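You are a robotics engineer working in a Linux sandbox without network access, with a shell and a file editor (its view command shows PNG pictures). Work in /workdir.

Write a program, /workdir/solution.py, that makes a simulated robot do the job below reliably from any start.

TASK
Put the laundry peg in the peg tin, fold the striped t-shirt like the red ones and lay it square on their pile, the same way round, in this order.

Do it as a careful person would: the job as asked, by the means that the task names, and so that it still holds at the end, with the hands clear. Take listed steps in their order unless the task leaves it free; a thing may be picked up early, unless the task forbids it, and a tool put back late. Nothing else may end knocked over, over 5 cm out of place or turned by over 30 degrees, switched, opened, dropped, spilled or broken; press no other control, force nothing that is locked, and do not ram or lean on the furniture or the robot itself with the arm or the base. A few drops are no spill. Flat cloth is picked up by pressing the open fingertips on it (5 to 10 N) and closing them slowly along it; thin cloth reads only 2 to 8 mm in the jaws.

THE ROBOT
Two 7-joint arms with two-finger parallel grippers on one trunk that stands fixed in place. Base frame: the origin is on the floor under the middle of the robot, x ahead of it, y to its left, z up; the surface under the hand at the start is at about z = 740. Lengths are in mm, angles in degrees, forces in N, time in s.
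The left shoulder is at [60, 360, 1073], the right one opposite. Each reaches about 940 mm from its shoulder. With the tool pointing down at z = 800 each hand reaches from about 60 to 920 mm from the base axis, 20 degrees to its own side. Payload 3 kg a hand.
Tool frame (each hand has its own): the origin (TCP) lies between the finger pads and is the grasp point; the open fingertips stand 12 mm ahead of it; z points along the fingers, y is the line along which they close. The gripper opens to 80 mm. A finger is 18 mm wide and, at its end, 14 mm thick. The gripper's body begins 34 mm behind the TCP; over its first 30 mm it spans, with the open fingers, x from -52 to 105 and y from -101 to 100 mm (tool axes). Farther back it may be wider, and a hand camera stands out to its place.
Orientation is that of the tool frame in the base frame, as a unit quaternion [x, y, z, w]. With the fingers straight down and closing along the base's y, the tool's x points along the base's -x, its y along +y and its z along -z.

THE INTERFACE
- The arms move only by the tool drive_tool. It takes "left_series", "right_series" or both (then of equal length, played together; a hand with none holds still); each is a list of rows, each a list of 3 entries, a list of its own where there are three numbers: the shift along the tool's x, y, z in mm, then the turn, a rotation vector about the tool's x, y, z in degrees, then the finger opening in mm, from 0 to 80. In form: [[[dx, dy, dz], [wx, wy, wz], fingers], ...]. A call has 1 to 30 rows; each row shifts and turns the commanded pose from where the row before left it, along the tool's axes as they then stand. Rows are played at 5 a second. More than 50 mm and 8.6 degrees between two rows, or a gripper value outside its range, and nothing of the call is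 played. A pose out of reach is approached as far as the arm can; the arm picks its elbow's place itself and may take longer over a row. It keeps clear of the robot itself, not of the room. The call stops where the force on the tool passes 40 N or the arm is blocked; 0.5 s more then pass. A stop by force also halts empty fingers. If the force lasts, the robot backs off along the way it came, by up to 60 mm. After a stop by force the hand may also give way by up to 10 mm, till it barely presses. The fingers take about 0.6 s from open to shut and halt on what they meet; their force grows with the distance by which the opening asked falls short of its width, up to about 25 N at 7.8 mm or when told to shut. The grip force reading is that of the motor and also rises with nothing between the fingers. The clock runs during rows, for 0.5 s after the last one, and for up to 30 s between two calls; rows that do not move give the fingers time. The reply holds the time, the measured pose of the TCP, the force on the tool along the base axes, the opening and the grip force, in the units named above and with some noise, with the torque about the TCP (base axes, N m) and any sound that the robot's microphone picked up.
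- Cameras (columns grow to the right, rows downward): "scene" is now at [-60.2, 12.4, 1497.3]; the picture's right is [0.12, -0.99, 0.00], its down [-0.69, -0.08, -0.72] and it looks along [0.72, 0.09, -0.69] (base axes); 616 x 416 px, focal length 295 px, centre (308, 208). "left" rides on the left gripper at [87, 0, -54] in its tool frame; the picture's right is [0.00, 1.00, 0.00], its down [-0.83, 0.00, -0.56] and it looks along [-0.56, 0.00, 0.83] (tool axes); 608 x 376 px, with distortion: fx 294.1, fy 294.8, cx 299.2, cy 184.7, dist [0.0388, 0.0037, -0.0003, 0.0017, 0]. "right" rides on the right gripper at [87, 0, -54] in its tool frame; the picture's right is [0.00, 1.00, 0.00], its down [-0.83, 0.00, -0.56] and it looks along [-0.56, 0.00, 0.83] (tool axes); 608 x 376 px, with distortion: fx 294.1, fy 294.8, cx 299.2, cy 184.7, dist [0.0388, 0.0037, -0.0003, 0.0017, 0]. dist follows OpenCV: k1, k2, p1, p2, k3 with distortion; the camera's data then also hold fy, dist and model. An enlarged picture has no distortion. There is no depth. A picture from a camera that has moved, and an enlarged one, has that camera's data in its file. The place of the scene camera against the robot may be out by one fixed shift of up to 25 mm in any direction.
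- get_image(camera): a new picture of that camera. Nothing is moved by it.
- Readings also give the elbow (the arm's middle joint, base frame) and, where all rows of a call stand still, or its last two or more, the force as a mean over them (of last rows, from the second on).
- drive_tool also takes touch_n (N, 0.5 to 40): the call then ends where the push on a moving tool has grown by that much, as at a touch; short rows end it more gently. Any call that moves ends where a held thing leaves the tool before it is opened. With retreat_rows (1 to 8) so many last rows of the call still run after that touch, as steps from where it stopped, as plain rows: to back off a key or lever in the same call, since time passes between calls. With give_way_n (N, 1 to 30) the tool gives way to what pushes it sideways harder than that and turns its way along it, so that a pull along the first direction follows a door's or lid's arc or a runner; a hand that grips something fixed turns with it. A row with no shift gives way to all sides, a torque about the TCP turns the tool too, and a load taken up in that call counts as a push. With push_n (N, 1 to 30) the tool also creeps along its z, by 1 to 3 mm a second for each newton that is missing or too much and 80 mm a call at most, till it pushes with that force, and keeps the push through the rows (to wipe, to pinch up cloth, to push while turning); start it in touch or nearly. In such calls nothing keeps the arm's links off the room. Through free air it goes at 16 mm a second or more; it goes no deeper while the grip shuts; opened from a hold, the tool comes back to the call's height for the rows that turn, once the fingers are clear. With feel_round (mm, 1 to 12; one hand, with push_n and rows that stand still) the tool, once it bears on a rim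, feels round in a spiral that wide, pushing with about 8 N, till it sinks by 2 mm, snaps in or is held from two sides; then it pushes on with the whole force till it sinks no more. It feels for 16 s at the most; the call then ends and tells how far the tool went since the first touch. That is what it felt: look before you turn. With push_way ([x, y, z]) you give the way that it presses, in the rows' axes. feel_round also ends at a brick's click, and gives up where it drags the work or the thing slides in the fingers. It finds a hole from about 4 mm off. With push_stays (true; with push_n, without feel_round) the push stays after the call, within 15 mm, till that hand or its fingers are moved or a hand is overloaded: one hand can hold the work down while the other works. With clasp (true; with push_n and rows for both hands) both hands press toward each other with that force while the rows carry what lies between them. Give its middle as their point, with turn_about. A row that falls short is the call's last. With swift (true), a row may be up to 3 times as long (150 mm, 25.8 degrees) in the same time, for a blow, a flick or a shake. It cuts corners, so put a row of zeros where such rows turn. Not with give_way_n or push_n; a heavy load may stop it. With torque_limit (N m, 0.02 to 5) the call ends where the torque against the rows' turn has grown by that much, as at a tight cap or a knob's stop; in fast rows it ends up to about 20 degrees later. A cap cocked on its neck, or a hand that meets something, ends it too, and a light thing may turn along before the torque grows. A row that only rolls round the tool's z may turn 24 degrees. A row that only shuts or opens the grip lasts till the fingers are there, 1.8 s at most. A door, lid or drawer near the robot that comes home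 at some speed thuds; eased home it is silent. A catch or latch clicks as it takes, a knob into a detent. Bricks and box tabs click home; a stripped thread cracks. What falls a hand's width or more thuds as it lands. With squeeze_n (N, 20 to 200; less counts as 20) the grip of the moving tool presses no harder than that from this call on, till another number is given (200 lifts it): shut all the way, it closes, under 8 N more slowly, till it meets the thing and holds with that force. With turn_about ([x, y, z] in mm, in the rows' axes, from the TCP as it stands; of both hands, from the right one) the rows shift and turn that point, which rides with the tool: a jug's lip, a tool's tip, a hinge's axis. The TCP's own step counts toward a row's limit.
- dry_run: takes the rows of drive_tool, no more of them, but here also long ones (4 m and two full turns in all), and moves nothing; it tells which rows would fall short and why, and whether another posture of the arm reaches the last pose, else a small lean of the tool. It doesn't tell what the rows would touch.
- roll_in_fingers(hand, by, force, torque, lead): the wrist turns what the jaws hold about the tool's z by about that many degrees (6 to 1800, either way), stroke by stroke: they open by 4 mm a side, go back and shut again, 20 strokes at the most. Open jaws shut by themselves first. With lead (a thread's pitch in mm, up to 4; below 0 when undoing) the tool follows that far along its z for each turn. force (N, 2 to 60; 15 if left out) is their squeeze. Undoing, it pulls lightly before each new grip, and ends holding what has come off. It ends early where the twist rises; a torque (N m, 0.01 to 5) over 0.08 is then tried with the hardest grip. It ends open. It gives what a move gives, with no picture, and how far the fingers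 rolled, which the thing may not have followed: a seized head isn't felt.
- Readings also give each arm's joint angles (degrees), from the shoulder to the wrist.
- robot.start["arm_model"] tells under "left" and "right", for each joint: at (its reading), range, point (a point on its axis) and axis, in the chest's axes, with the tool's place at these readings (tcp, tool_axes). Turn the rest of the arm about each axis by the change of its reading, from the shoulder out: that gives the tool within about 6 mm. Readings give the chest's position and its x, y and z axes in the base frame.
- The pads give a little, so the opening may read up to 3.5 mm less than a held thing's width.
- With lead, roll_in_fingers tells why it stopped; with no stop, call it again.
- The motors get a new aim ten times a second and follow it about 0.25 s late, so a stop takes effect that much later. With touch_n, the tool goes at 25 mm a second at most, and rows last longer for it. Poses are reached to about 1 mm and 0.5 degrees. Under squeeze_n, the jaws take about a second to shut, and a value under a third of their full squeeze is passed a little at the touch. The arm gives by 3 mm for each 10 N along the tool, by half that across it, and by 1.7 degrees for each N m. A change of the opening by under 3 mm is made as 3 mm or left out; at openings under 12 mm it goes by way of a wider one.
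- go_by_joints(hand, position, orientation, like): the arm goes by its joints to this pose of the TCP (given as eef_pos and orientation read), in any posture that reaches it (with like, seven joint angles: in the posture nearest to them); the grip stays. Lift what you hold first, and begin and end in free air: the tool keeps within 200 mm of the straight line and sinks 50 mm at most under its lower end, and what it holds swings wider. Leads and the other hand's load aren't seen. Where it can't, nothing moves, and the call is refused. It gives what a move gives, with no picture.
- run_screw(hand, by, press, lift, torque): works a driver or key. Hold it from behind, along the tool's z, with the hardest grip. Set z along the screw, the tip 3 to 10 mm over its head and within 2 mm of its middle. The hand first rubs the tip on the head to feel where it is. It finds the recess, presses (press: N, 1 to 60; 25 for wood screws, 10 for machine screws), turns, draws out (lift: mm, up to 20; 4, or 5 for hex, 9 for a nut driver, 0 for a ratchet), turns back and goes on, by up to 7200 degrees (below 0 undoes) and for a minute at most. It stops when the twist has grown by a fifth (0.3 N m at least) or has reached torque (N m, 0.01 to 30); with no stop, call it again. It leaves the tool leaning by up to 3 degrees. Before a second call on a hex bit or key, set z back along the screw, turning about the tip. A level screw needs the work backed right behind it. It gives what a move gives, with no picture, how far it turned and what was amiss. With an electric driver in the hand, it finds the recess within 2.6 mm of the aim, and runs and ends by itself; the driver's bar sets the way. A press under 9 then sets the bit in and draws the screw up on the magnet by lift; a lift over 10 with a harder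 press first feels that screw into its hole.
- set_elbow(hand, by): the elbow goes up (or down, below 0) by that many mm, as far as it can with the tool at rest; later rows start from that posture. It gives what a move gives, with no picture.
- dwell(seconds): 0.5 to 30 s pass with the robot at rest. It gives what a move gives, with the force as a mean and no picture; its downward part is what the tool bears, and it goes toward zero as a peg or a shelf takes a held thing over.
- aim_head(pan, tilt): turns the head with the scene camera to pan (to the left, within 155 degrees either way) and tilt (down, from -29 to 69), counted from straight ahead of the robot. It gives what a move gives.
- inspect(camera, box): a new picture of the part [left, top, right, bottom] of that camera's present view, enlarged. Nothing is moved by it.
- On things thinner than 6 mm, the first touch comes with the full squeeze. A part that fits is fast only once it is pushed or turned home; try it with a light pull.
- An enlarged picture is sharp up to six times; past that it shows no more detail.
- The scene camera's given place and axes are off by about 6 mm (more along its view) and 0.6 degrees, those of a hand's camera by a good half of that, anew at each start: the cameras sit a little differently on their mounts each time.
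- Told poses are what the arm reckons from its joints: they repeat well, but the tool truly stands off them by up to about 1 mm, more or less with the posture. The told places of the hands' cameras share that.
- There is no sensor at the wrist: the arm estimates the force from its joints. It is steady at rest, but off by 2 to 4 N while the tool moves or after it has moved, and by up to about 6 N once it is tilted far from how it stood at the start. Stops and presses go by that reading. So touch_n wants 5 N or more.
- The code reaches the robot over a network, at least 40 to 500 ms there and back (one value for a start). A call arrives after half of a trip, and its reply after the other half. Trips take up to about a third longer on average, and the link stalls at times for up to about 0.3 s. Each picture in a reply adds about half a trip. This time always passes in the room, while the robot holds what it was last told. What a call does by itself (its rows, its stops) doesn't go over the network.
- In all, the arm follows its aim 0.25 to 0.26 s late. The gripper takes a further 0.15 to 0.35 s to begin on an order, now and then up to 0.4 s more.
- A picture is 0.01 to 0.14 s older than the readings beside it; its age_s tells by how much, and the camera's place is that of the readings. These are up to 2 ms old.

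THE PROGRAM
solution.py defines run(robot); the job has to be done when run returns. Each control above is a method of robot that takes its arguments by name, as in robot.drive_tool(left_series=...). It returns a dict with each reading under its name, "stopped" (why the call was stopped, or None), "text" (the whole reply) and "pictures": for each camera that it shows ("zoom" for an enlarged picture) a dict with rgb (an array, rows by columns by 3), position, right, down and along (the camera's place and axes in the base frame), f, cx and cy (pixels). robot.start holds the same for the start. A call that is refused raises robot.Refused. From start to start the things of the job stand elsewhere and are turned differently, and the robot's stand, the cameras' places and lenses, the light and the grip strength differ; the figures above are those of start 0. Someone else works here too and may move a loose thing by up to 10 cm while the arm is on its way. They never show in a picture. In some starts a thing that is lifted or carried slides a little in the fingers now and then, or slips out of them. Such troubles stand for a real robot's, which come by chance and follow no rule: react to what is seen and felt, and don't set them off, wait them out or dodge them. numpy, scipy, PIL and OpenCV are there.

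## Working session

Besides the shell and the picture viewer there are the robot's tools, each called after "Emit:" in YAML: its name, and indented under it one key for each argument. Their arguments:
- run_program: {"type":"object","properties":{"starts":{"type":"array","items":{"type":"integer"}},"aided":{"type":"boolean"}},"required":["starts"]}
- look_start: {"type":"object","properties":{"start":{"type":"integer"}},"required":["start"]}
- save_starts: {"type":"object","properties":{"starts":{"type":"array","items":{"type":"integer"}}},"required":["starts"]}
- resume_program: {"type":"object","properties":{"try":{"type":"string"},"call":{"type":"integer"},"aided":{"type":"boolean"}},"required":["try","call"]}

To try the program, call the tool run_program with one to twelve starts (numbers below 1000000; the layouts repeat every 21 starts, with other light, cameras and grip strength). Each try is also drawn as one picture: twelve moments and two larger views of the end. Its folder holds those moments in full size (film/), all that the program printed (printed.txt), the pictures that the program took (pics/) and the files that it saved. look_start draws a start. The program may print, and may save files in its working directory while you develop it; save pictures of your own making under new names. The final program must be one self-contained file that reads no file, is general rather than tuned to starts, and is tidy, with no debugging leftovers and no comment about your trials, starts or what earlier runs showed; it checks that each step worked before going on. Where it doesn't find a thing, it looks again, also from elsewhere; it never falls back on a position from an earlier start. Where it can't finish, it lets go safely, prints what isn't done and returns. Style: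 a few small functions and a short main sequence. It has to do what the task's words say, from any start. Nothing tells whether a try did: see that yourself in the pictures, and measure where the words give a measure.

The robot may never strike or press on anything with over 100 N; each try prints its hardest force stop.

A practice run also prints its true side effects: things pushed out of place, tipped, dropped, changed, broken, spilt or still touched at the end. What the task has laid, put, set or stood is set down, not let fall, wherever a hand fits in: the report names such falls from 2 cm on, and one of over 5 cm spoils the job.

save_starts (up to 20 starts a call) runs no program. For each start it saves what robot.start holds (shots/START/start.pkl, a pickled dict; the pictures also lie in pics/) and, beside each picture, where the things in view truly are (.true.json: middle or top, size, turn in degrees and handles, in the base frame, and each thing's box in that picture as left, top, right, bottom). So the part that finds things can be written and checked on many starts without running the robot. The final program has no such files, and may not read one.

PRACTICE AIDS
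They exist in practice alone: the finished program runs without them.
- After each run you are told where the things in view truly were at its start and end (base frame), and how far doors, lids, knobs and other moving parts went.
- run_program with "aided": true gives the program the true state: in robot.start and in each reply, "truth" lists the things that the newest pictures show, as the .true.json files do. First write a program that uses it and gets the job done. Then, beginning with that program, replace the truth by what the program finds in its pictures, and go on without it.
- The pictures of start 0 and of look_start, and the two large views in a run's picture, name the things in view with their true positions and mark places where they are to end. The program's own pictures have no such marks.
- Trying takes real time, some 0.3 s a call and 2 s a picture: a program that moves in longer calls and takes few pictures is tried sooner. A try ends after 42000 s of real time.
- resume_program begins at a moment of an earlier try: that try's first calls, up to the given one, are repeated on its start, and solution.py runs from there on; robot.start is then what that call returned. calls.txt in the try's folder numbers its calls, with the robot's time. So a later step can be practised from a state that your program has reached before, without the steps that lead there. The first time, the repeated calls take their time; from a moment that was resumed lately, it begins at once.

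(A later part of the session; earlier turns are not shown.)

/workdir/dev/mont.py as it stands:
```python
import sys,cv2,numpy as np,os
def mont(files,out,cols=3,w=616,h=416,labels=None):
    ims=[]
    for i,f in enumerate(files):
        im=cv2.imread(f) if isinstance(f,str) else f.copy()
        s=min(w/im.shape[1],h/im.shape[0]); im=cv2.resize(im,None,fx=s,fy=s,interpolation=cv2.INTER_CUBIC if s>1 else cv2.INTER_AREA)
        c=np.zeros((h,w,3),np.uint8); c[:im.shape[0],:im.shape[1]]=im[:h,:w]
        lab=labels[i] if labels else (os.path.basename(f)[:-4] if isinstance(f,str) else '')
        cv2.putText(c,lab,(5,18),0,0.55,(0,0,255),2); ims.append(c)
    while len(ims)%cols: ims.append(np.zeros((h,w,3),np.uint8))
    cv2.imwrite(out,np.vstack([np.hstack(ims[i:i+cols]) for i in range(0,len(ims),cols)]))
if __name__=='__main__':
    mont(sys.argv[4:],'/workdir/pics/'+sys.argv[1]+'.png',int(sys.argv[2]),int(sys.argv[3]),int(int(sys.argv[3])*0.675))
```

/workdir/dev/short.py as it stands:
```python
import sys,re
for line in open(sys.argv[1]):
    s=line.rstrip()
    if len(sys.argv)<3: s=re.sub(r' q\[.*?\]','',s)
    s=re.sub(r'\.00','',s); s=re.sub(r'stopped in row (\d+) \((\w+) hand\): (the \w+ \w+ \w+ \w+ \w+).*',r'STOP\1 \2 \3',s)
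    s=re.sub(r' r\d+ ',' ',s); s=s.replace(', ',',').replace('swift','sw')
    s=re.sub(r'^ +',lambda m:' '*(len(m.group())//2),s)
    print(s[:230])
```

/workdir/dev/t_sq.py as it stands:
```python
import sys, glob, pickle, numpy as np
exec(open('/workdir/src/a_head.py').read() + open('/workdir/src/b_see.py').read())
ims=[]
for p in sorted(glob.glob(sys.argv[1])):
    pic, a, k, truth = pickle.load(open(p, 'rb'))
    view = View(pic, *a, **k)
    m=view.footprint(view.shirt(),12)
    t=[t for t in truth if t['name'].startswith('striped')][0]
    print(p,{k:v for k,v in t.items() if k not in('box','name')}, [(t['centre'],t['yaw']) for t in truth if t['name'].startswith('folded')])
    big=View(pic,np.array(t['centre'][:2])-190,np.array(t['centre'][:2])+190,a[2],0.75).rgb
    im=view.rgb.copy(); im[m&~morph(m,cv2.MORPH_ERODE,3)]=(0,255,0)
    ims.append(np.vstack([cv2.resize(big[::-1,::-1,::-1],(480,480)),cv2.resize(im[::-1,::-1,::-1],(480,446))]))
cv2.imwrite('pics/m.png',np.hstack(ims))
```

```bash
cd /workdir; cat dev/t_hang2.py | head -50; cat dev/fake.py | head -80
```

```text
import sys,glob,pickle,re,time
sys.path.insert(0,'/workdir/dev')
for f in 'a_head b_see c_move d_job'.split(): exec(open(f'/workdir/src/{f}.py').read())
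from mont import mont
ims=[];labs=[]
for d in sorted(glob.glob(sys.argv[1])):
    lines=open(d+'/log.txt').read().split('\n')
    for i,l in enumerate(lines):
        m=re.search(r'view (v\d+_hang_taut)',l)
        if not m: continue
        call=[x for x in lines[:i] if x.strip().startswith('#')][-1]
        L,R=[np.array(eval('['+x+']'),float) for x in re.findall(r'[LR]\[(.*?)\]',call)]
        w=[float(x) for x in re.findall(r' w([\d.]+)',call)]
        if min(w)<0.9: continue
        p,a,k,T=pickle.load(open(f'{d}/{m[1]}.pkl','rb')); t0=time.time()
        try: v=View(p,*a,**k); h=Hang(v,L,np.linalg.norm(L-R))
        except Trouble as e: print(d,m[1],e); continue
        t=[x for x in T or [] if x['name'].startswith('striped')]
        near=''
        if t:
            own=np.array(t[0]['own_corners']+[t[0]['neck']]); near=[(int(np.argmin(np.linalg.norm(own-x,axis=1))),int(np.linalg.norm(own-x,axis=1).min())) for x in (L,R)]
        old=re.search(r'mis ([\d.]+) (\[\[.*?\]\])',lines[i+1])
        ng=None if sleeve_hand(h) else next_grip(h)
        print(d[5:],m[1][:3],f'span {h.span:.0f} mis {h.misfit:.2f}',h.ends.round().astype(int).tolist(),'F' if h.front else 'b',sleeve_hand(h),'| old',old and old[1],old and old[2],'| true',near,'| next',ng and (ng[0],ng[1].round().tolist()),f'{time.time()-t0:.1f}s')
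        ims.append(v.rgb[::-1,::-1,::-1]); labs.append(d[-7:]+m[1][:3]+f' {h.misfit:.2f} {sleeve_hand(h)}')
mont(ims[:48],'/workdir/pics/a.png',8,250,190,labs)
"""Kinematic stand-in with painted pictures: catches plain bugs, checks reach and clearance."""
import pickle,sys,json,os,numpy as np,cv2,inspect
from scipy.spatial.transform import Rotation as Rot
N=int(sys.argv[1])
os.makedirs(f'/tmp/f_start{N}',exist_ok=True); os.chdir(f'/tmp/f_start{N}')
G={'__name__':'s'}; exec(compile(open('/workdir/solution.py').read(),'/workdir/solution.py','exec'),G)
Lie,OUT,way=G['Lie'],G['OUTLINE'],G['way']
def inside(P,poly):
    poly=np.array(poly,float); m=np.zeros(P.shape[:-1],bool)
    for a,b in zip(poly,np.roll(poly,1,0)):
        m^=((a[1]>P[...,1])!=(b[1]>P[...,1]))&(P[...,0]<(b[0]-a[0])*(P[...,1]-a[1])/(b[1]-a[1]+1e-9)+a[0])
    return m
def rect(l,w): return [(-w/2,-l/2),(w/2,-l/2),(w/2,l/2),(-w/2,l/2)]
class Fake:
    class Refused(Exception): pass
    def __init__(s,n):
        s.start=pickle.load(open(f'/workdir/shots/{n}/start.pkl','rb'))
        T=json.load(open(f'/workdir/shots/{n}/pics/000_scene.true.json'))['things']
        s.st=dict(s.start); s.cams=dict(s.start['pictures']); s.count={}
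        g=lambda k,d: np.array(([t['centre'][:2] for t in T if t['name'].startswith(k)] or [d])[0],float)
        s.heap=g('striped',0); s.tin=g('peg tin',(740,150)); s.pile=g('folded',(780,s.tin[1]-730)); s.peg=g('laundry',0); s.edge=s.tin[0]-226
        s.pa=[15,-28,33][n%3]; s.covered=False; s.pegheld=None; s.worst={}; s.front=n not in (0,6,13,19)
    def where(s): return [f.function for f in inspect.stack(0)]
    def drive_tool(s,**kw):
        W=[w for w in s.where() if w in G['TRACE_STEPS'].split()]; w=W[0] if W else '-'
        for h in('left','right'):
            rows=kw.get(h+'_series')
            if not rows: continue
            assert len(rows)<=30; n=len(rows)
            p=np.array(s.st[h+'_eef_pos']);R=Rot.from_quat(s.st[h+'_orientation'])
            if 'touch_n' in kw and w=='hang_taut':
                want=510 if s.count.get('hang_taut',0)==0 else 350; yc=s.yc0; p[1]=yc+G['SIDE'][h]*want/2; rows=[]; g=0
            elif w=='hang_taut': s.yc0=(s.st['left_eef_pos'][1]+s.st['right_eef_pos'][1])/2 if h=='left' else s.yc0
            for d,r,g in rows:
                k=3 if kw.get('swift') else 1
                assert np.linalg.norm(d)<=50*k and np.linalg.norm(r)<=8.6*k and 0<=g<=80,(d,r,g)
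                p=p+R.apply(d);R=R*Rot.from_rotvec(r,degrees=True)
                Q=p+R.apply([[x,y,-34] for x,y in((-30,100),(30,100),(-30,-100),(30,-100),(-52,0),(105,45),(105,-45))]); low=Q[Q[:,0]>s.edge-5,2].min(initial=9999)
                a=s.worst.setdefault(w,[0,9999]); a[0]=max(a[0],G['stretch'](h,G['Aim'](p,R))); a[1]=min(a[1],low)
            if 'push_n' in kw: p[2]=757 if w!='draw_pile_near' else 788; s.st[h+'_contact_force']=[0,0,kw['push_n']]
            if w=='draw_pile_near' and 'push_n' in kw: s.pile=p[:2].copy(); s.pa=G['heading'](-R.apply([1,0,0]))
            if w=='carry_to_pile': s.covered=True
            if 'pick_peg' in W and g==0: s.pegheld=h
            if s.pegheld==h: s.peg=p[:2].copy()
            if s.pegheld==h and g>0: s.pegheld=None
            s.st[h+'_eef_pos']=p.round(1).tolist();s.st[h+'_orientation']=R.as_quat().tolist();s.st[h+'_width']=max(g,3);s.st[h+'_grasp_force']=25*(g==0)
        if w=='hang_taut' and 'touch_n' not in kw: s.yc0=(s.st['left_eef_pos'][1]+s.st['right_eef_pos'][1])/2
        s.st['time_s']=round(s.st['time_s']+n*0.2+0.7,1); s.st['pictures']={}
        return dict(s.st)
    def paint(s,c):
        H,Wd=c['rgb'].shape[:2]; u,v=np.meshgrid((np.arange(Wd)-c['cx'])/c['f'],(np.arange(H)-c['cy'])/c['f'])
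        d=u[...,None]*c['right']+v[...,None]*c['down']+np.array(c['along']); o=np.array(c['position'])
        at=lambda z:(o+d*((z-o[2])/np.minimum(d[...,2:],-1e-3)))[...,:2]
        im=np.zeros((H,Wd,3),np.uint8); im[:]=(110,75,60); P=at(740)
        im[(P[...,0]>s.edge)&(P[...,0]<1300)&(P[...,1]<s.tin[1]+290)&(P[...,1]>s.tin[1]-1100)]=(170,148,70)
        im[inside(Lie(s.tin,0).own(at(773)),rect(125,85))]=(30,70,110)
        O=Lie(s.pile,s.pa).own(at(776)); im[inside(O,rect(229,189))]=(150,70,66); im[(np.abs(np.hypot(O[...,0],O[...,1]-110)-55)<5)&(O[...,1]<108)]=(110,50,46)
        if not s.pegheld: im[inside(Lie(s.peg,20).own(at(752)),rect(80,14))]=(200,172,118)
        W=s.where(); w=[x for x in W if x in G['TRACE_STEPS'].split()]; w=w[0] if w else '-'; k=s.count[w]=s.count.get(w,0)+1
        def cloth(Q,poly,heart=False,yoke=325):
            m=inside(Q,poly); im[m]=(170,170,165); im[m&(Q[...,1]%24<9)&(Q[...,1]<yoke)]=(80,84,100)
            if heart: im[np.hypot(Q[...,0]-50,Q[...,1]-280)<13]=(190,80,75)
        L,R=(np.array(s.st[h+'_eef_pos']) for h in('left','right')); yc=s.tin[1]-330; c_=1 if yc>0 else -1; P=at(745)
        flat=lambda x:Lie((s.edge+x,yc-220*c_),90*c_+3)
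        sl='left' if c_>0 else 'right'
        def origami(S,span,ends,heart):
            h=G['Hang'].__new__(G['Hang']); h.span=span
            for side in (1,-1):
                Q=h.own(np.array(ends,float),S.reshape(-1,2),side).reshape(S.shape); Q[S[...,1]<0]=9999; cloth(Q,OUT,heart)
        diag=[(-140,390),(140,20)][::c_]; sideh=[(170,350),(137,18)][::c_]
        if w=='take_far_corner':
            A=L if s.st['left_width']<10 else R; sg=np.sign(A[1]-yc); l=420
            cloth(Lie(A[:2],-90*sg).own(P),[(0,0),(70,l-70),(0,l),(-70,l-70)],yoke=999)
        elif w=='hang_taut':
            X=o+d*((L[0]-o[0])/d[...,:1]); s.Ly=L[1]
            origami(np.stack([L[1]-X[...,1],L[2]-X[...,2]],-1),L[1]-R[1],diag if k==1 else sideh,k>2)
        elif w=='regrip': A=L if s.st['left_width']<10 else R; origami(np.stack([s.Ly-12-P[...,1],A[0]+40-P[...,0]],-1),485,diag,False)
        elif w in('lies_square','find_pile','covers_pile'):
            if s.covered: cloth(Lie(s.pile-320*way(s.pa),s.pa).own(at(796)),[(-92,205),(92,205),(92,435),(-92,435)],True)
        elif w in('fold_sides','lay_on_pile','fold_in_half') and 'look_at_pile' not in W:
```

```bash
cd /workdir; python3 dev/t_sq.py 'runs/022_start*/v*lies_square.pkl'; for s in 45 55; do python3 dev/short.py runs/022_start$s/log.txt | awk '/> lay_on_pile/,/lies_square (True|False)/' | grep -v truth | cut -c1-200; done
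```

```text
runs/022_start44/v33_lies_square.pkl {'centre': [641.0, -251.0, 796.0], 'corners': [[548.0, -345.0, 809.0], [750.0, -333.0, 761.0], [756.0, -150.0, 804.0], [538.0, -190.0, 799.0]], 'top_z': 825.0, 'own_corners': [[668.0, -124.0, 777.0], [676.0, -311.0, 783.0], [686.0, -239.0, 795.0], [722.0, -149.0, 783.0]], 'lies_open': 0.33, 'neck': [771.0, -241.0, 759.0]} [([644.0, -238.0, 771.0], -79.0), ([655.0, -257.0, 750.0], -81.0)]
runs/022_start45/v30_lies_square.pkl {'centre': [632.0, -253.0, 795.0], 'corners': [[554.0, -354.0, 796.0], [772.0, -307.0, 771.0], [747.0, -155.0, 792.0], [519.0, -184.0, 794.0]], 'top_z': 818.0, 'own_corners': [[668.0, -179.0, 787.0], [683.0, -325.0, 779.0], [703.0, -261.0, 796.0], [687.0, -189.0, 792.0]], 'lies_open': 0.31, 'neck': [768.0, -220.0, 772.0]} [([643.0, -231.0, 771.0], -80.0), ([638.0, -228.0, 750.0], -79.0)]
runs/022_start55/v35_lies_square.pkl {'centre': [640.0, -229.0, 795.0], 'corners': [[558.0, -330.0, 799.0], [764.0, -277.0, 803.0], [720.0, -119.0, 812.0], [536.0, -158.0, 798.0]], 'top_z': 821.0, 'own_corners': [[730.0, -185.0, 785.0], [728.0, -236.0, 791.0], [686.0, -316.0, 794.0], [617.0, -151.0, 791.0]], 'lies_open': 0.27, 'neck': [757.0, -214.0, 784.0]} [([644.0, -244.0, 771.0], -80.0), ([643.0, -232.0, 750.0], -83.0)]
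runs/022_start59/v33_lies_square.pkl {'centre': [634.0, -246.0, 797.0], 'corners': [[545.0, -335.0, 810.0], [744.0, -326.0, 773.0], [742.0, -163.0, 798.0], [537.0, -170.0, 797.0]], 'top_z': 820.0, 'own_corners': [[719.0, -161.0, 793.0], [703.0, -266.0, 788.0], [672.0, -245.0, 791.0], [677.0, -198.0, 803.0]], 'lies_open': 0.28, 'neck': [755.0, -247.0, 783.0]} [([643.0, -241.0, 771.0], -81.0), ([643.0, -231.0, 750.0], -82.0)]
> lay_on_pile . . False
 #155 t336.2 sw L[470,450,1020] F[0,-1,-4] w80.1 g0 R[638,1,1071] F[-1,-1,1] w80.1 g0
  view v26_lay_on_pile
 < outline_of ([623.6,101.0],230,188,90)
 > draw_pile_near . . [641.6,-240.0]
  > find_pile . .
   #157 t339.0 sw L[470,450,1020] F[2,-1,-2] w80.1 g0 R[777,-392,1077] F[-2,0,0] w80.1 g0
    view v27_find_pile
   < find_box ([821.6,-390.9],222.36,176.13,-21.37)
   < collar_heading -21.37
  < find_pile ([826.6,-392.9],229,189,-21.37)
  #159 t341.6 sw R[826,-393,798] F[-1,1,0] w80.1 g0
  #160 t343.2 push_n R[826,-393,789] F[-3,0,6] w80.1 g0
  #161 t344.4 push_n R[826,-393,788] F[-7,-1,14] w80.1 g0
  #162 t348.7 push_n R[645,-241,788] F[5,-5,16] w80.1 g0
  #163 t350.2 R[641,-240,890] F[-2,0,-1] w80.1 g0
  SHORT right 8 0 [644.7,-241.3,897.5]
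  > find_pile . .
   #164 t351.6 sw L[470,450,1020] F[0,0,-2] w80.1 g0 R[632,-240,1070] F[-1,1,0] w80.1 g0
    view v28_find_pile
   < find_box ([633.2,-241.9],220.43,175.33,11.31)
  < find_pile ([639.3,-240.7],229,189,11.31)
 #166 t353.7 sw L[613,100,1071] F[0,0,-1] w80.1 g0 R[469,-450,1020] F[-2,1,0] w80.1 g0
  view v29_lay_on_pile
 < outline_of ([630.1,114.4],239.16,195.83,91.17)
 > carry_to_pile . [..] ([630.1,114.4],239.16,195.83,91.17) ([639.3,-240.7],229,189,11.31) False
  > pinch_right_end . [..] ([630.1,114.4],239.16,195.83,91.17) left 26 19
   #168 t356.7 sw L[381,521,1099] F[1,-1,-4] w80.1 g0 R[381,-520,1101] F[-1,0,0] w80.1 g0
   #169 t362.3 hand position orientation like
   #170 t364.4 sw L[709,131,880] F[0,0,-1] w80.1 g0 R[559,-128,883] F[0,0,0] w80.1 g0
   #171 t366.8 sw L[706,1,771] F[0,1,-2] w40.9 g0 R[558,2,772] F[1,0,0] w40.9 g0
   #172 t370.2 push_n L[703,19,759] F[1,-4,7] w5.0 g42 R[562,25,762] F[0,-1,6] w4.8 g42
  < pinch_right_end {l:[707.0,21.0],r:[557.0,22.6]}
  #173 t376.2 L[762,-137,1024] F[1,-2,-4] w4.2 g42 R[791,-287,1025] F[0,3,0] w4.5 g42
  #175 t379.6 L[529,-186,813] F[0,-2,-3] w4.2 g42 R[560,-336,812] F[2,3,2] w4.5 g42
  #177 t382.2 L[500,-192,924] F[0,1,-4] w24.4 g0 R[528,-339,923] F[-1,2,1] w24.4 g0
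  #178 t383.5 sw L[500,-62,984] F[3,-2,-2] w24.4 g0 R[528,-470,983] F[0,0,2] w24.4 g0
  #179 t386.1 sw L[381,520,1102] F[1,0,-3] w79.5 g0 R[380,-520,1099] F[0,1,0] w80.1 g0
  #180 t391.9 hand position orientation like
  #181 t397.7 hand position orientation like
> lies_square . .
 #182 t399.5 sw L[470,451,1020] F[-1,-1,-2] w79.5 g0 R[629,-240,1069] F[0,1,-1] w80.1 g0
  view v30_lies_square
 < outline_of ([635.2,-206.6],261.38,394.05,-0.46)
 < overhang 159.20
< lies_square False
> lay_on_pile . . True
 #161 t341.6 sw L[643,14,1070] F[1,-1,1] w80.0 g0 R[470,-436,1019] F[1,1,0] w79.4 g0
  view v31_lay_on_pile
 < outline_of ([643.0,142.0],228.51,189.74,87.56)
 > draw_pile_near . . [646.6,-240.0]
  > find_pile . .
   #163 t344.4 sw L[469,465,1018] F[0,-1,0] w80.0 g0 R[775,-328,1079] F[2,-1,0] w79.4 g0
    view v32_find_pile
   < find_box ([818.0,-330.8],219.28,179.91,18.03)
   < collar_heading 18.03
  < find_pile ([824.5,-328.7],229,189,18.03)
  #165 t346.6 sw R[824,-327,797] F[1,-1,1] w79.4 g0
  #166 t348.3 push_n R[824,-327,790] F[0,0,6] w79.4 g0
  #167 t349.6 push_n R[824,-328,788] F[-5,-1,15] w79.4 g0
  #168 t353.3 push_n R[650,-240,787] F[8,-5,16] w79.0 g0
  #169 t354.8 R[647,-240,890] F[0,-1,1] w79.4 g0
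  SHORT right 8 0 [650.3,-240.4,897.4]
  > find_pile . .
   #170 t356.1 sw L[470,464,1020] F[0,-1,0] w80.0 g0 R[635,-240,1070] F[2,-1,2] w79.4 g0
    view v33_find_pile
   < find_box ([641.5,-242.4],217.30,177.65,9.93)
  < find_pile ([649.2,-241.1],229,189,9.93)
 #172 t358.6 sw L[632,142,1070] F[-1,-2,0] w80.0 g0 R[470,-436,1021] F[1,0,0] w79.4 g0
  view v34_lay_on_pile
 < outline_of ([643.4,140.3],224.21,191.03,87.56)
 > carry_to_pile . [..] ([643.4,140.3],224.21,191.03,87.56) ([649.2,-241.1],229,189,9.93) True
  > pinch_right_end . [..] ([643.4,140.3],224.21,191.03,87.56) right 26 19
   #174 t360.8 sw L[378,520,1100] F[0,0,0] w80.0 g0 R[380,-519,1101] F[-1,-2,2] w79.4 g0
   #175 t365.9 hand position orientation like
   #176 t368.4 sw L[565,170,882] F[0,0,-1] w80.0 g0 R[714,-101,880] F[1,-1,1] w79.4 g0
   #177 t370.1 sw L[564,41,771] F[1,0,1] w41.0 g0 R[714,29,771] F[1,-1,0] w40.5 g0
   #178 t373.6 push_n L[570,55,761] F[0,-2,8] w6.7 g20 R[714,48,759] F[1,-3,8] w5.5 g21
  < pinch_right_end {r:[714.6,49.7],l:[564.9,60.2]}
  #179 t379.2 L[768,-142,1008] F[0,0,1] w6.1 g21 R[793,-290,1012] F[0,0,1] w4.8 g22
  #181 t383.0 L[548,-183,812] F[0,0,0] w6.1 g21 R[574,-331,812] F[1,1,1] w4.8 g21
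  #183 t385.8 L[517,-187,924] F[0,0,1] w26.0 g0 R[543,-336,924] F[0,0,0] w25.8 g0
  #184 t387.8 sw L[517,-57,983] F[2,-1,-1] w26.0 g0 R[544,-465,984] F[1,-3,0] w25.8 g0
  #185 t391.0 sw L[382,520,1101] F[0,-2,0] w80.0 g0 R[380,-522,1099] F[-1,-2,0] w79.8 g0
  #186 t396.4 hand position orientation like
> lies_square . .
 #187 t398.3 sw L[470,465,1020] F[0,0,-1] w80.0 g0 R[638,-240,1068] F[0,0,1] w79.8 g0
  view v35_lies_square
 < outline_of ([652.3,-224.3],218.77,184.33,14.04)
 < overhang 26.40
< lies_square True
```

View /workdir/pics/m.png

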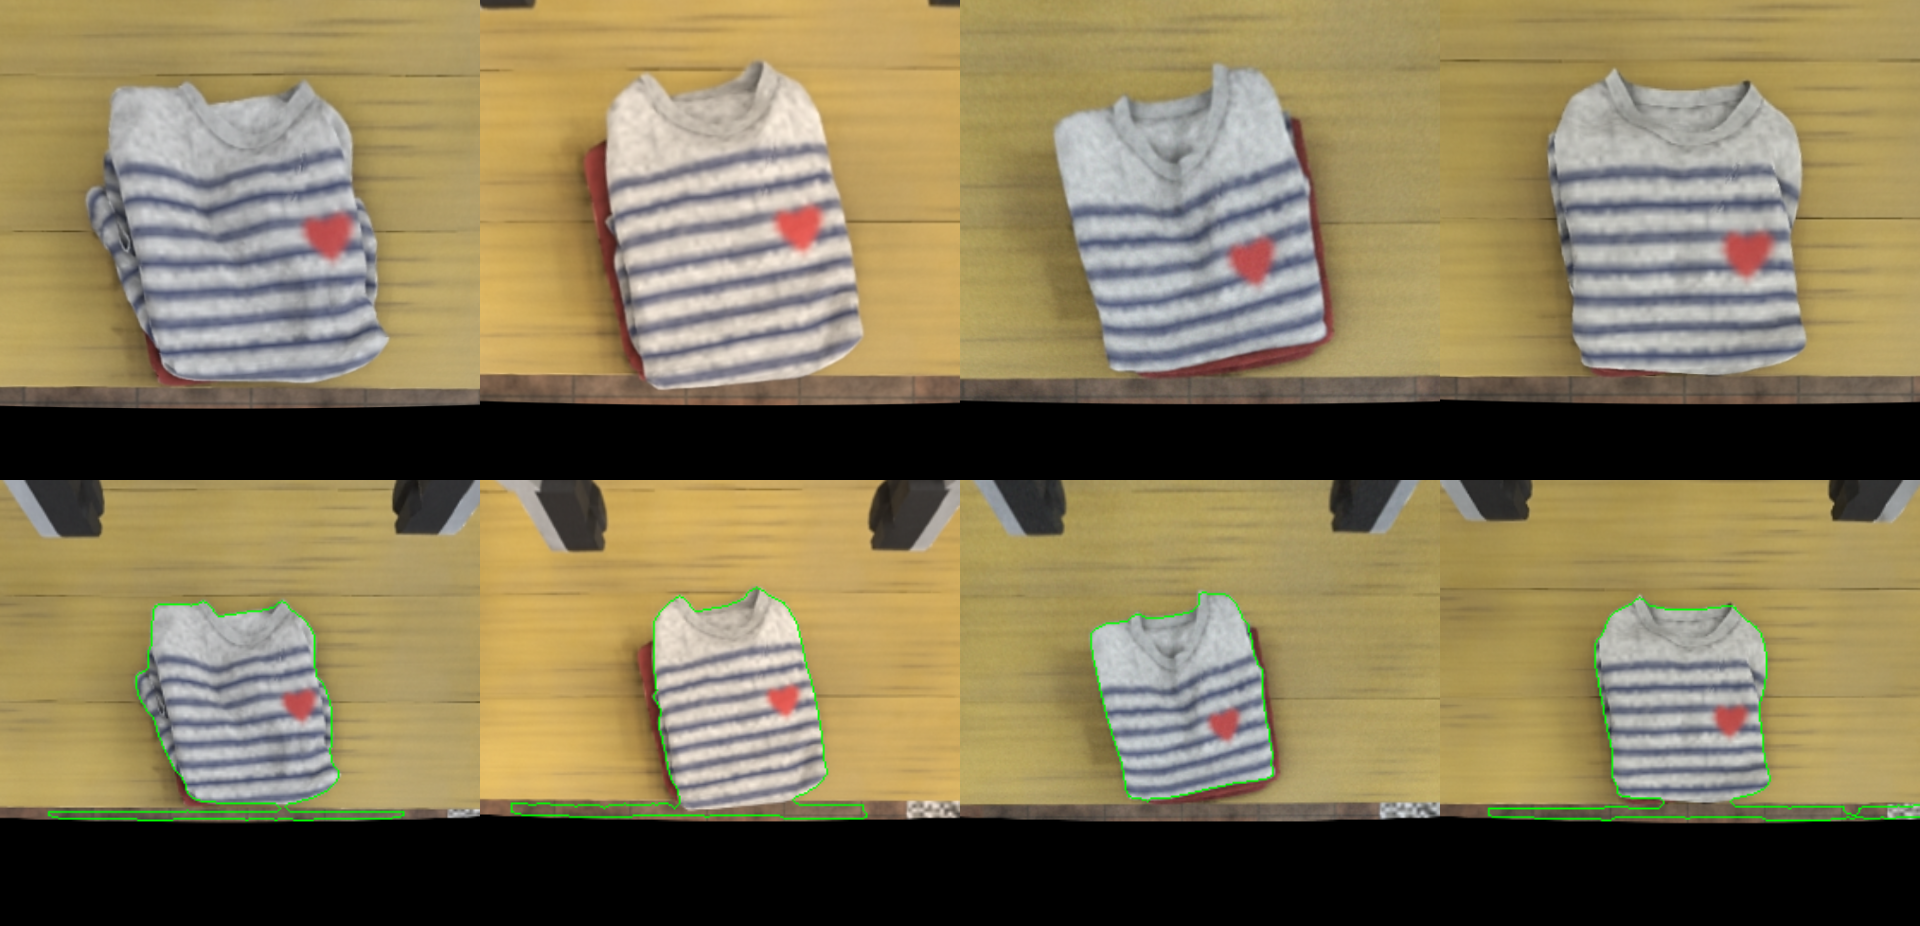

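```bash
cd /workdir; for s in 44 45 55 59; do echo == $s; python3 dev/short.py runs/022_start$s/log.txt | awk '/> fold_in_half/,/lies_square (True|False)/' | grep -B1 -A2 'view v.._\(lay_on\|fold_in\)' | grep -v 'view\|--\|>' | cut -c1-260; python3 dev/short.py runs/022_start$s/log.txt | awk '/> carry_to_pile/,/lies_square (True|False)/' | grep -E 'push_n|truth|t[0-9.]+ L' | head -8 | cut -c1-260; done; python3 dev/mont.py m 4 470 runs/022_start{44,45,55,59}/v3?z*peek*.png runs/022_start{44,45}/v29*lay*.png runs/022_start55/v34*lay*.png runs/022_start59/v32*lay*.png 2>&1 | tail -1; ls runs/022_start45/*peek*
```

```text
== 44
  truth (617,7,748) ((668,-218,749),(588,-214,746),(613,142,759),(656,123,772)) neck (612,196,742) open 0.51 top 775 {c:((538,-222,742),(710,-220,753),(683,186,744),(505,174,751))}
 < outline_of ([613.7,-17.5],418.74,179.63,91.91)
  truth (614,78,753) ((665,159,761),(571,145,760),(614,146,752),(657,138,756)) neck (611,198,742) open 0.29 top 779 {c:((525,-25,754),(702,-15,760),(682,188,743),(505,176,750))}
 < outline_of ([611.2,80.1],222.88,187.44,91.55)
  truth (614,78,753) ((665,159,761),(571,145,760),(614,146,752),(657,138,756)) neck (611,198,742) open 0.29 top 779 {c:((525,-25,754),(702,-15,760),(682,188,743),(505,176,750))}
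 < outline_of ([611.7,83.2],227.28,189.16,92.12)
   #164 t344.0 push_n L[687,-2,762] F[0,-1,6] w3.2 g36 R[546,-4,758] F[0,0,4] w5.6 g36
  #165 t350.2 L[764,-151,1014] F[0,-1,-1] w2.9 g36 R[794,-297,1015] F[1,1,-1] w5.0 g35
   truth (774,-222,903) ((737,-115,833),(756,-297,853),(765,-216,834),(772,-131,820)) neck (789,-228,762) open 0.12 top 1021 {c:((734,-328,866),(809,-308,922),(820,-143,825),(730,-119,848))}
  #167 t354.0 L[542,-197,813] F[-1,-1,0] w2.9 g36 R[574,-344,812] F[2,0,2] w5.0 g36
   truth (642,-250,795) ((669,-124,779),(680,-310,783),(686,-238,796),(723,-149,783)) neck (774,-237,760) open 0.31 top 826 {c:((567,-349,796),(754,-331,761),(754,-147,805),(546,-180,788))}
  #169 t357.4 L[513,-203,924] F[-1,0,2] w24.8 g0 R[543,-349,924] F[1,0,0] w25.0 g0
  truth (641,-251,796) ((668,-124,777),(676,-311,783),(686,-239,795),(722,-149,783)) neck (771,-241,759) open 0.33 top 825 {c:((548,-345,809),(750,-333,761),(756,-150,804),(538,-190,799))}
== 45
  truth (626,42,749) ((667,-180,749),(593,-181,746),(589,159,745),(670,155,752)) neck (630,237,742) open 0.52 top 773 {c:((549,-191,754),(720,-187,753),(711,219,752),(531,215,760))}
 < outline_of ([623.2,13.0],421.45,182.20,90.33)
  truth (624,102,754) ((678,171,754),(577,171,770),(587,153,744),(667,148,749)) neck (628,231,742) open 0.30 top 777 {c:((531,1,761),(714,2,762),(708,213,752),(529,208,759))}
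 < outline_of ([623.6,101.0],230,188,90)
  truth (624,102,754) ((678,171,754),(577,171,770),(587,153,744),(667,148,749)) neck (628,231,742) open 0.30 top 777 {c:((531,1,761),(714,2,762),(708,213,752),(529,208,759))}
 < outline_of ([630.1,114.4],239.16,195.83,91.17)
   #172 t370.2 push_n L[703,19,759] F[1,-4,7] w5.0 g42 R[562,25,762] F[0,-1,6] w4.8 g42
  #173 t376.2 L[762,-137,1024] F[1,-2,-4] w4.2 g42 R[791,-287,1025] F[0,3,0] w4.5 g42
   truth (779,-218,914) ((759,-160,852),(761,-282,861),(794,-238,839),(770,-169,838)) neck (783,-196,773) open 0.10 top 1031 {c:((734,-299,870),(812,-308,995),(808,-127,823),(730,-142,858))}
  #175 t379.6 L[529,-186,813] F[0,-2,-3] w4.2 g42 R[560,-336,812] F[2,3,2] w4.5 g42
   truth (636,-252,795) ((672,-178,787),(688,-322,781),(707,-260,797),(691,-188,792)) neck (769,-217,768) open 0.30 top 819 {c:((560,-348,781),(774,-303,768),(750,-153,793),(528,-183,787))}
  #177 t382.2 L[500,-192,924] F[0,1,-4] w24.4 g0 R[528,-339,923] F[-1,2,1] w24.4 g0
  truth (632,-253,795) ((668,-179,787),(683,-325,779),(703,-261,796),(687,-189,792)) neck (768,-220,772) open 0.31 top 818 {c:((554,-354,796),(772,-307,771),(747,-155,792),(519,-184,794))}
== 55
  truth (621,-8,748) ((603,227,745),(664,206,757),(647,-133,763),(590,-124,756)) neck (614,-203,742) open 0.50 top 775 {c:((663,-222,742),(721,214,747),(559,231,743),(526,-182,747))}
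 < outline_of ([627.1,10.0],428.76,180.09,-95.65)
  truth (637,125,755) ((605,225,744),(662,202,752),(723,91,753),(566,114,752)) neck (649,250,742) open 0.27 top 782 {c:((710,25,750),(712,239,766),(568,241,774),(539,41,761))}
 < outline_of ([643.0,142.0],228.51,189.74,87.56)
  truth (637,125,755) ((605,225,744),(662,202,752),(723,91,753),(566,114,752)) neck (649,250,742) open 0.27 top 782 {c:((710,25,750),(712,239,766),(568,241,774),(539,41,761))}
 < outline_of ([643.4,140.3],224.21,191.03,87.56)
   #178 t373.6 push_n L[570,55,761] F[0,-2,8] w6.7 g20 R[714,48,759] F[1,-3,8] w5.5 g21
  #179 t379.2 L[768,-142,1008] F[0,0,1] w6.1 g21 R[793,-290,1012] F[0,0,1] w4.8 g22
   truth (789,-206,915) ((785,-179,812),(779,-234,820),(794,-298,901),(783,-129,927)) neck (820,-210,799) open 0.10 top 1019 {c:((768,-296,826),(845,-276,831),(846,-118,830),(769,-120,930))}
  #181 t383.0 L[548,-183,812] F[0,0,0] w6.1 g21 R[574,-331,812] F[1,1,1] w4.8 g21
   truth (644,-228,796) ((734,-183,786),(732,-235,791),(691,-315,794),(621,-150,791)) neck (762,-212,784) open 0.26 top 822 {c:((574,-330,810),(768,-275,807),(724,-119,814),(553,-157,800))}
  #183 t385.8 L[517,-187,924] F[0,0,1] w26.0 g0 R[543,-336,924] F[0,0,0] w25.8 g0
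  truth (640,-229,795) ((730,-185,785),(728,-236,791),(686,-316,794),(617,-151,791)) neck (757,-214,784) open 0.27 top 821 {c:((558,-330,799),(764,-277,803),(720,-119,812),(536,-158,798))}
== 59
  truth (619,-2,748) ((653,-227,753),(594,-221,749),(618,101,755),(649,108,766)) neck (620,193,742) open 0.50 top 780 {c:((542,-227,754),(710,-222,745),(673,204,742),(533,182,756))}
 < outline_of ([616.8,-15.9],426.34,183.93,91.01)
  truth (616,85,754) ((648,180,745),(577,184,755),(617,103,754),(647,113,761)) neck (621,195,742) open 0.27 top 780 {c:((530,-12,763),(705,-6,759),(702,178,761),(521,174,749))}
 < outline_of ([617.1,91.0],210,188,90)
  truth (616,85,754) ((648,180,745),(577,184,755),(617,103,754),(647,113,761)) neck (621,195,742) open 0.27 top 780 {c:((530,-12,763),(705,-6,759),(702,178,761),(521,174,749))}
 < outline_of ([616.1,94.8],211.63,190,90)
   #165 t366.6 push_n L[688,13,762] F[0,-4,6] w5.5 g30 R[548,18,758] F[0,0,5] w7.0 g16
  #166 t372.5 L[757,-145,999] F[0,-3,-1] w3.9 g30 R[781,-293,999] F[0,2,-2] w6.5 g15
   truth (767,-222,897) ((751,-157,792),(748,-264,818),(770,-226,855),(759,-183,845)) neck (788,-226,777) open 0.10 top 1008 {c:((781,-316,856),(809,-141,828),(719,-143,806),(736,-315,839))}
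  #168 t375.9 L[549,-179,813] F[2,-4,0] w3.6 g30 R[575,-329,812] F[1,2,0] w6.8 g15
   truth (642,-246,797) ((724,-159,794),(711,-265,788),(678,-245,794),(683,-197,803)) neck (762,-245,778) open 0.27 top 821 {c:((567,-332,789),(738,-336,778),(748,-162,799),(552,-162,799))}
  #170 t379.3 L[519,-186,924] F[1,0,0] w26.8 g0 R[544,-333,923] F[0,-1,-1] w26.8 g0
  truth (634,-246,797) ((719,-161,793),(703,-266,788),(672,-245,791),(677,-198,803)) neck (755,-247,783) open 0.28 top 820 {c:((545,-335,810),(744,-326,773),(742,-163,798),(537,-170,797))}
AttributeError: 'NoneType' object has no attribute 'shape'
runs/022_start45/v25z_peek152.png
runs/022_start45/v29z_peek173.png
runs/022_start45/v29z_peek175.png
```

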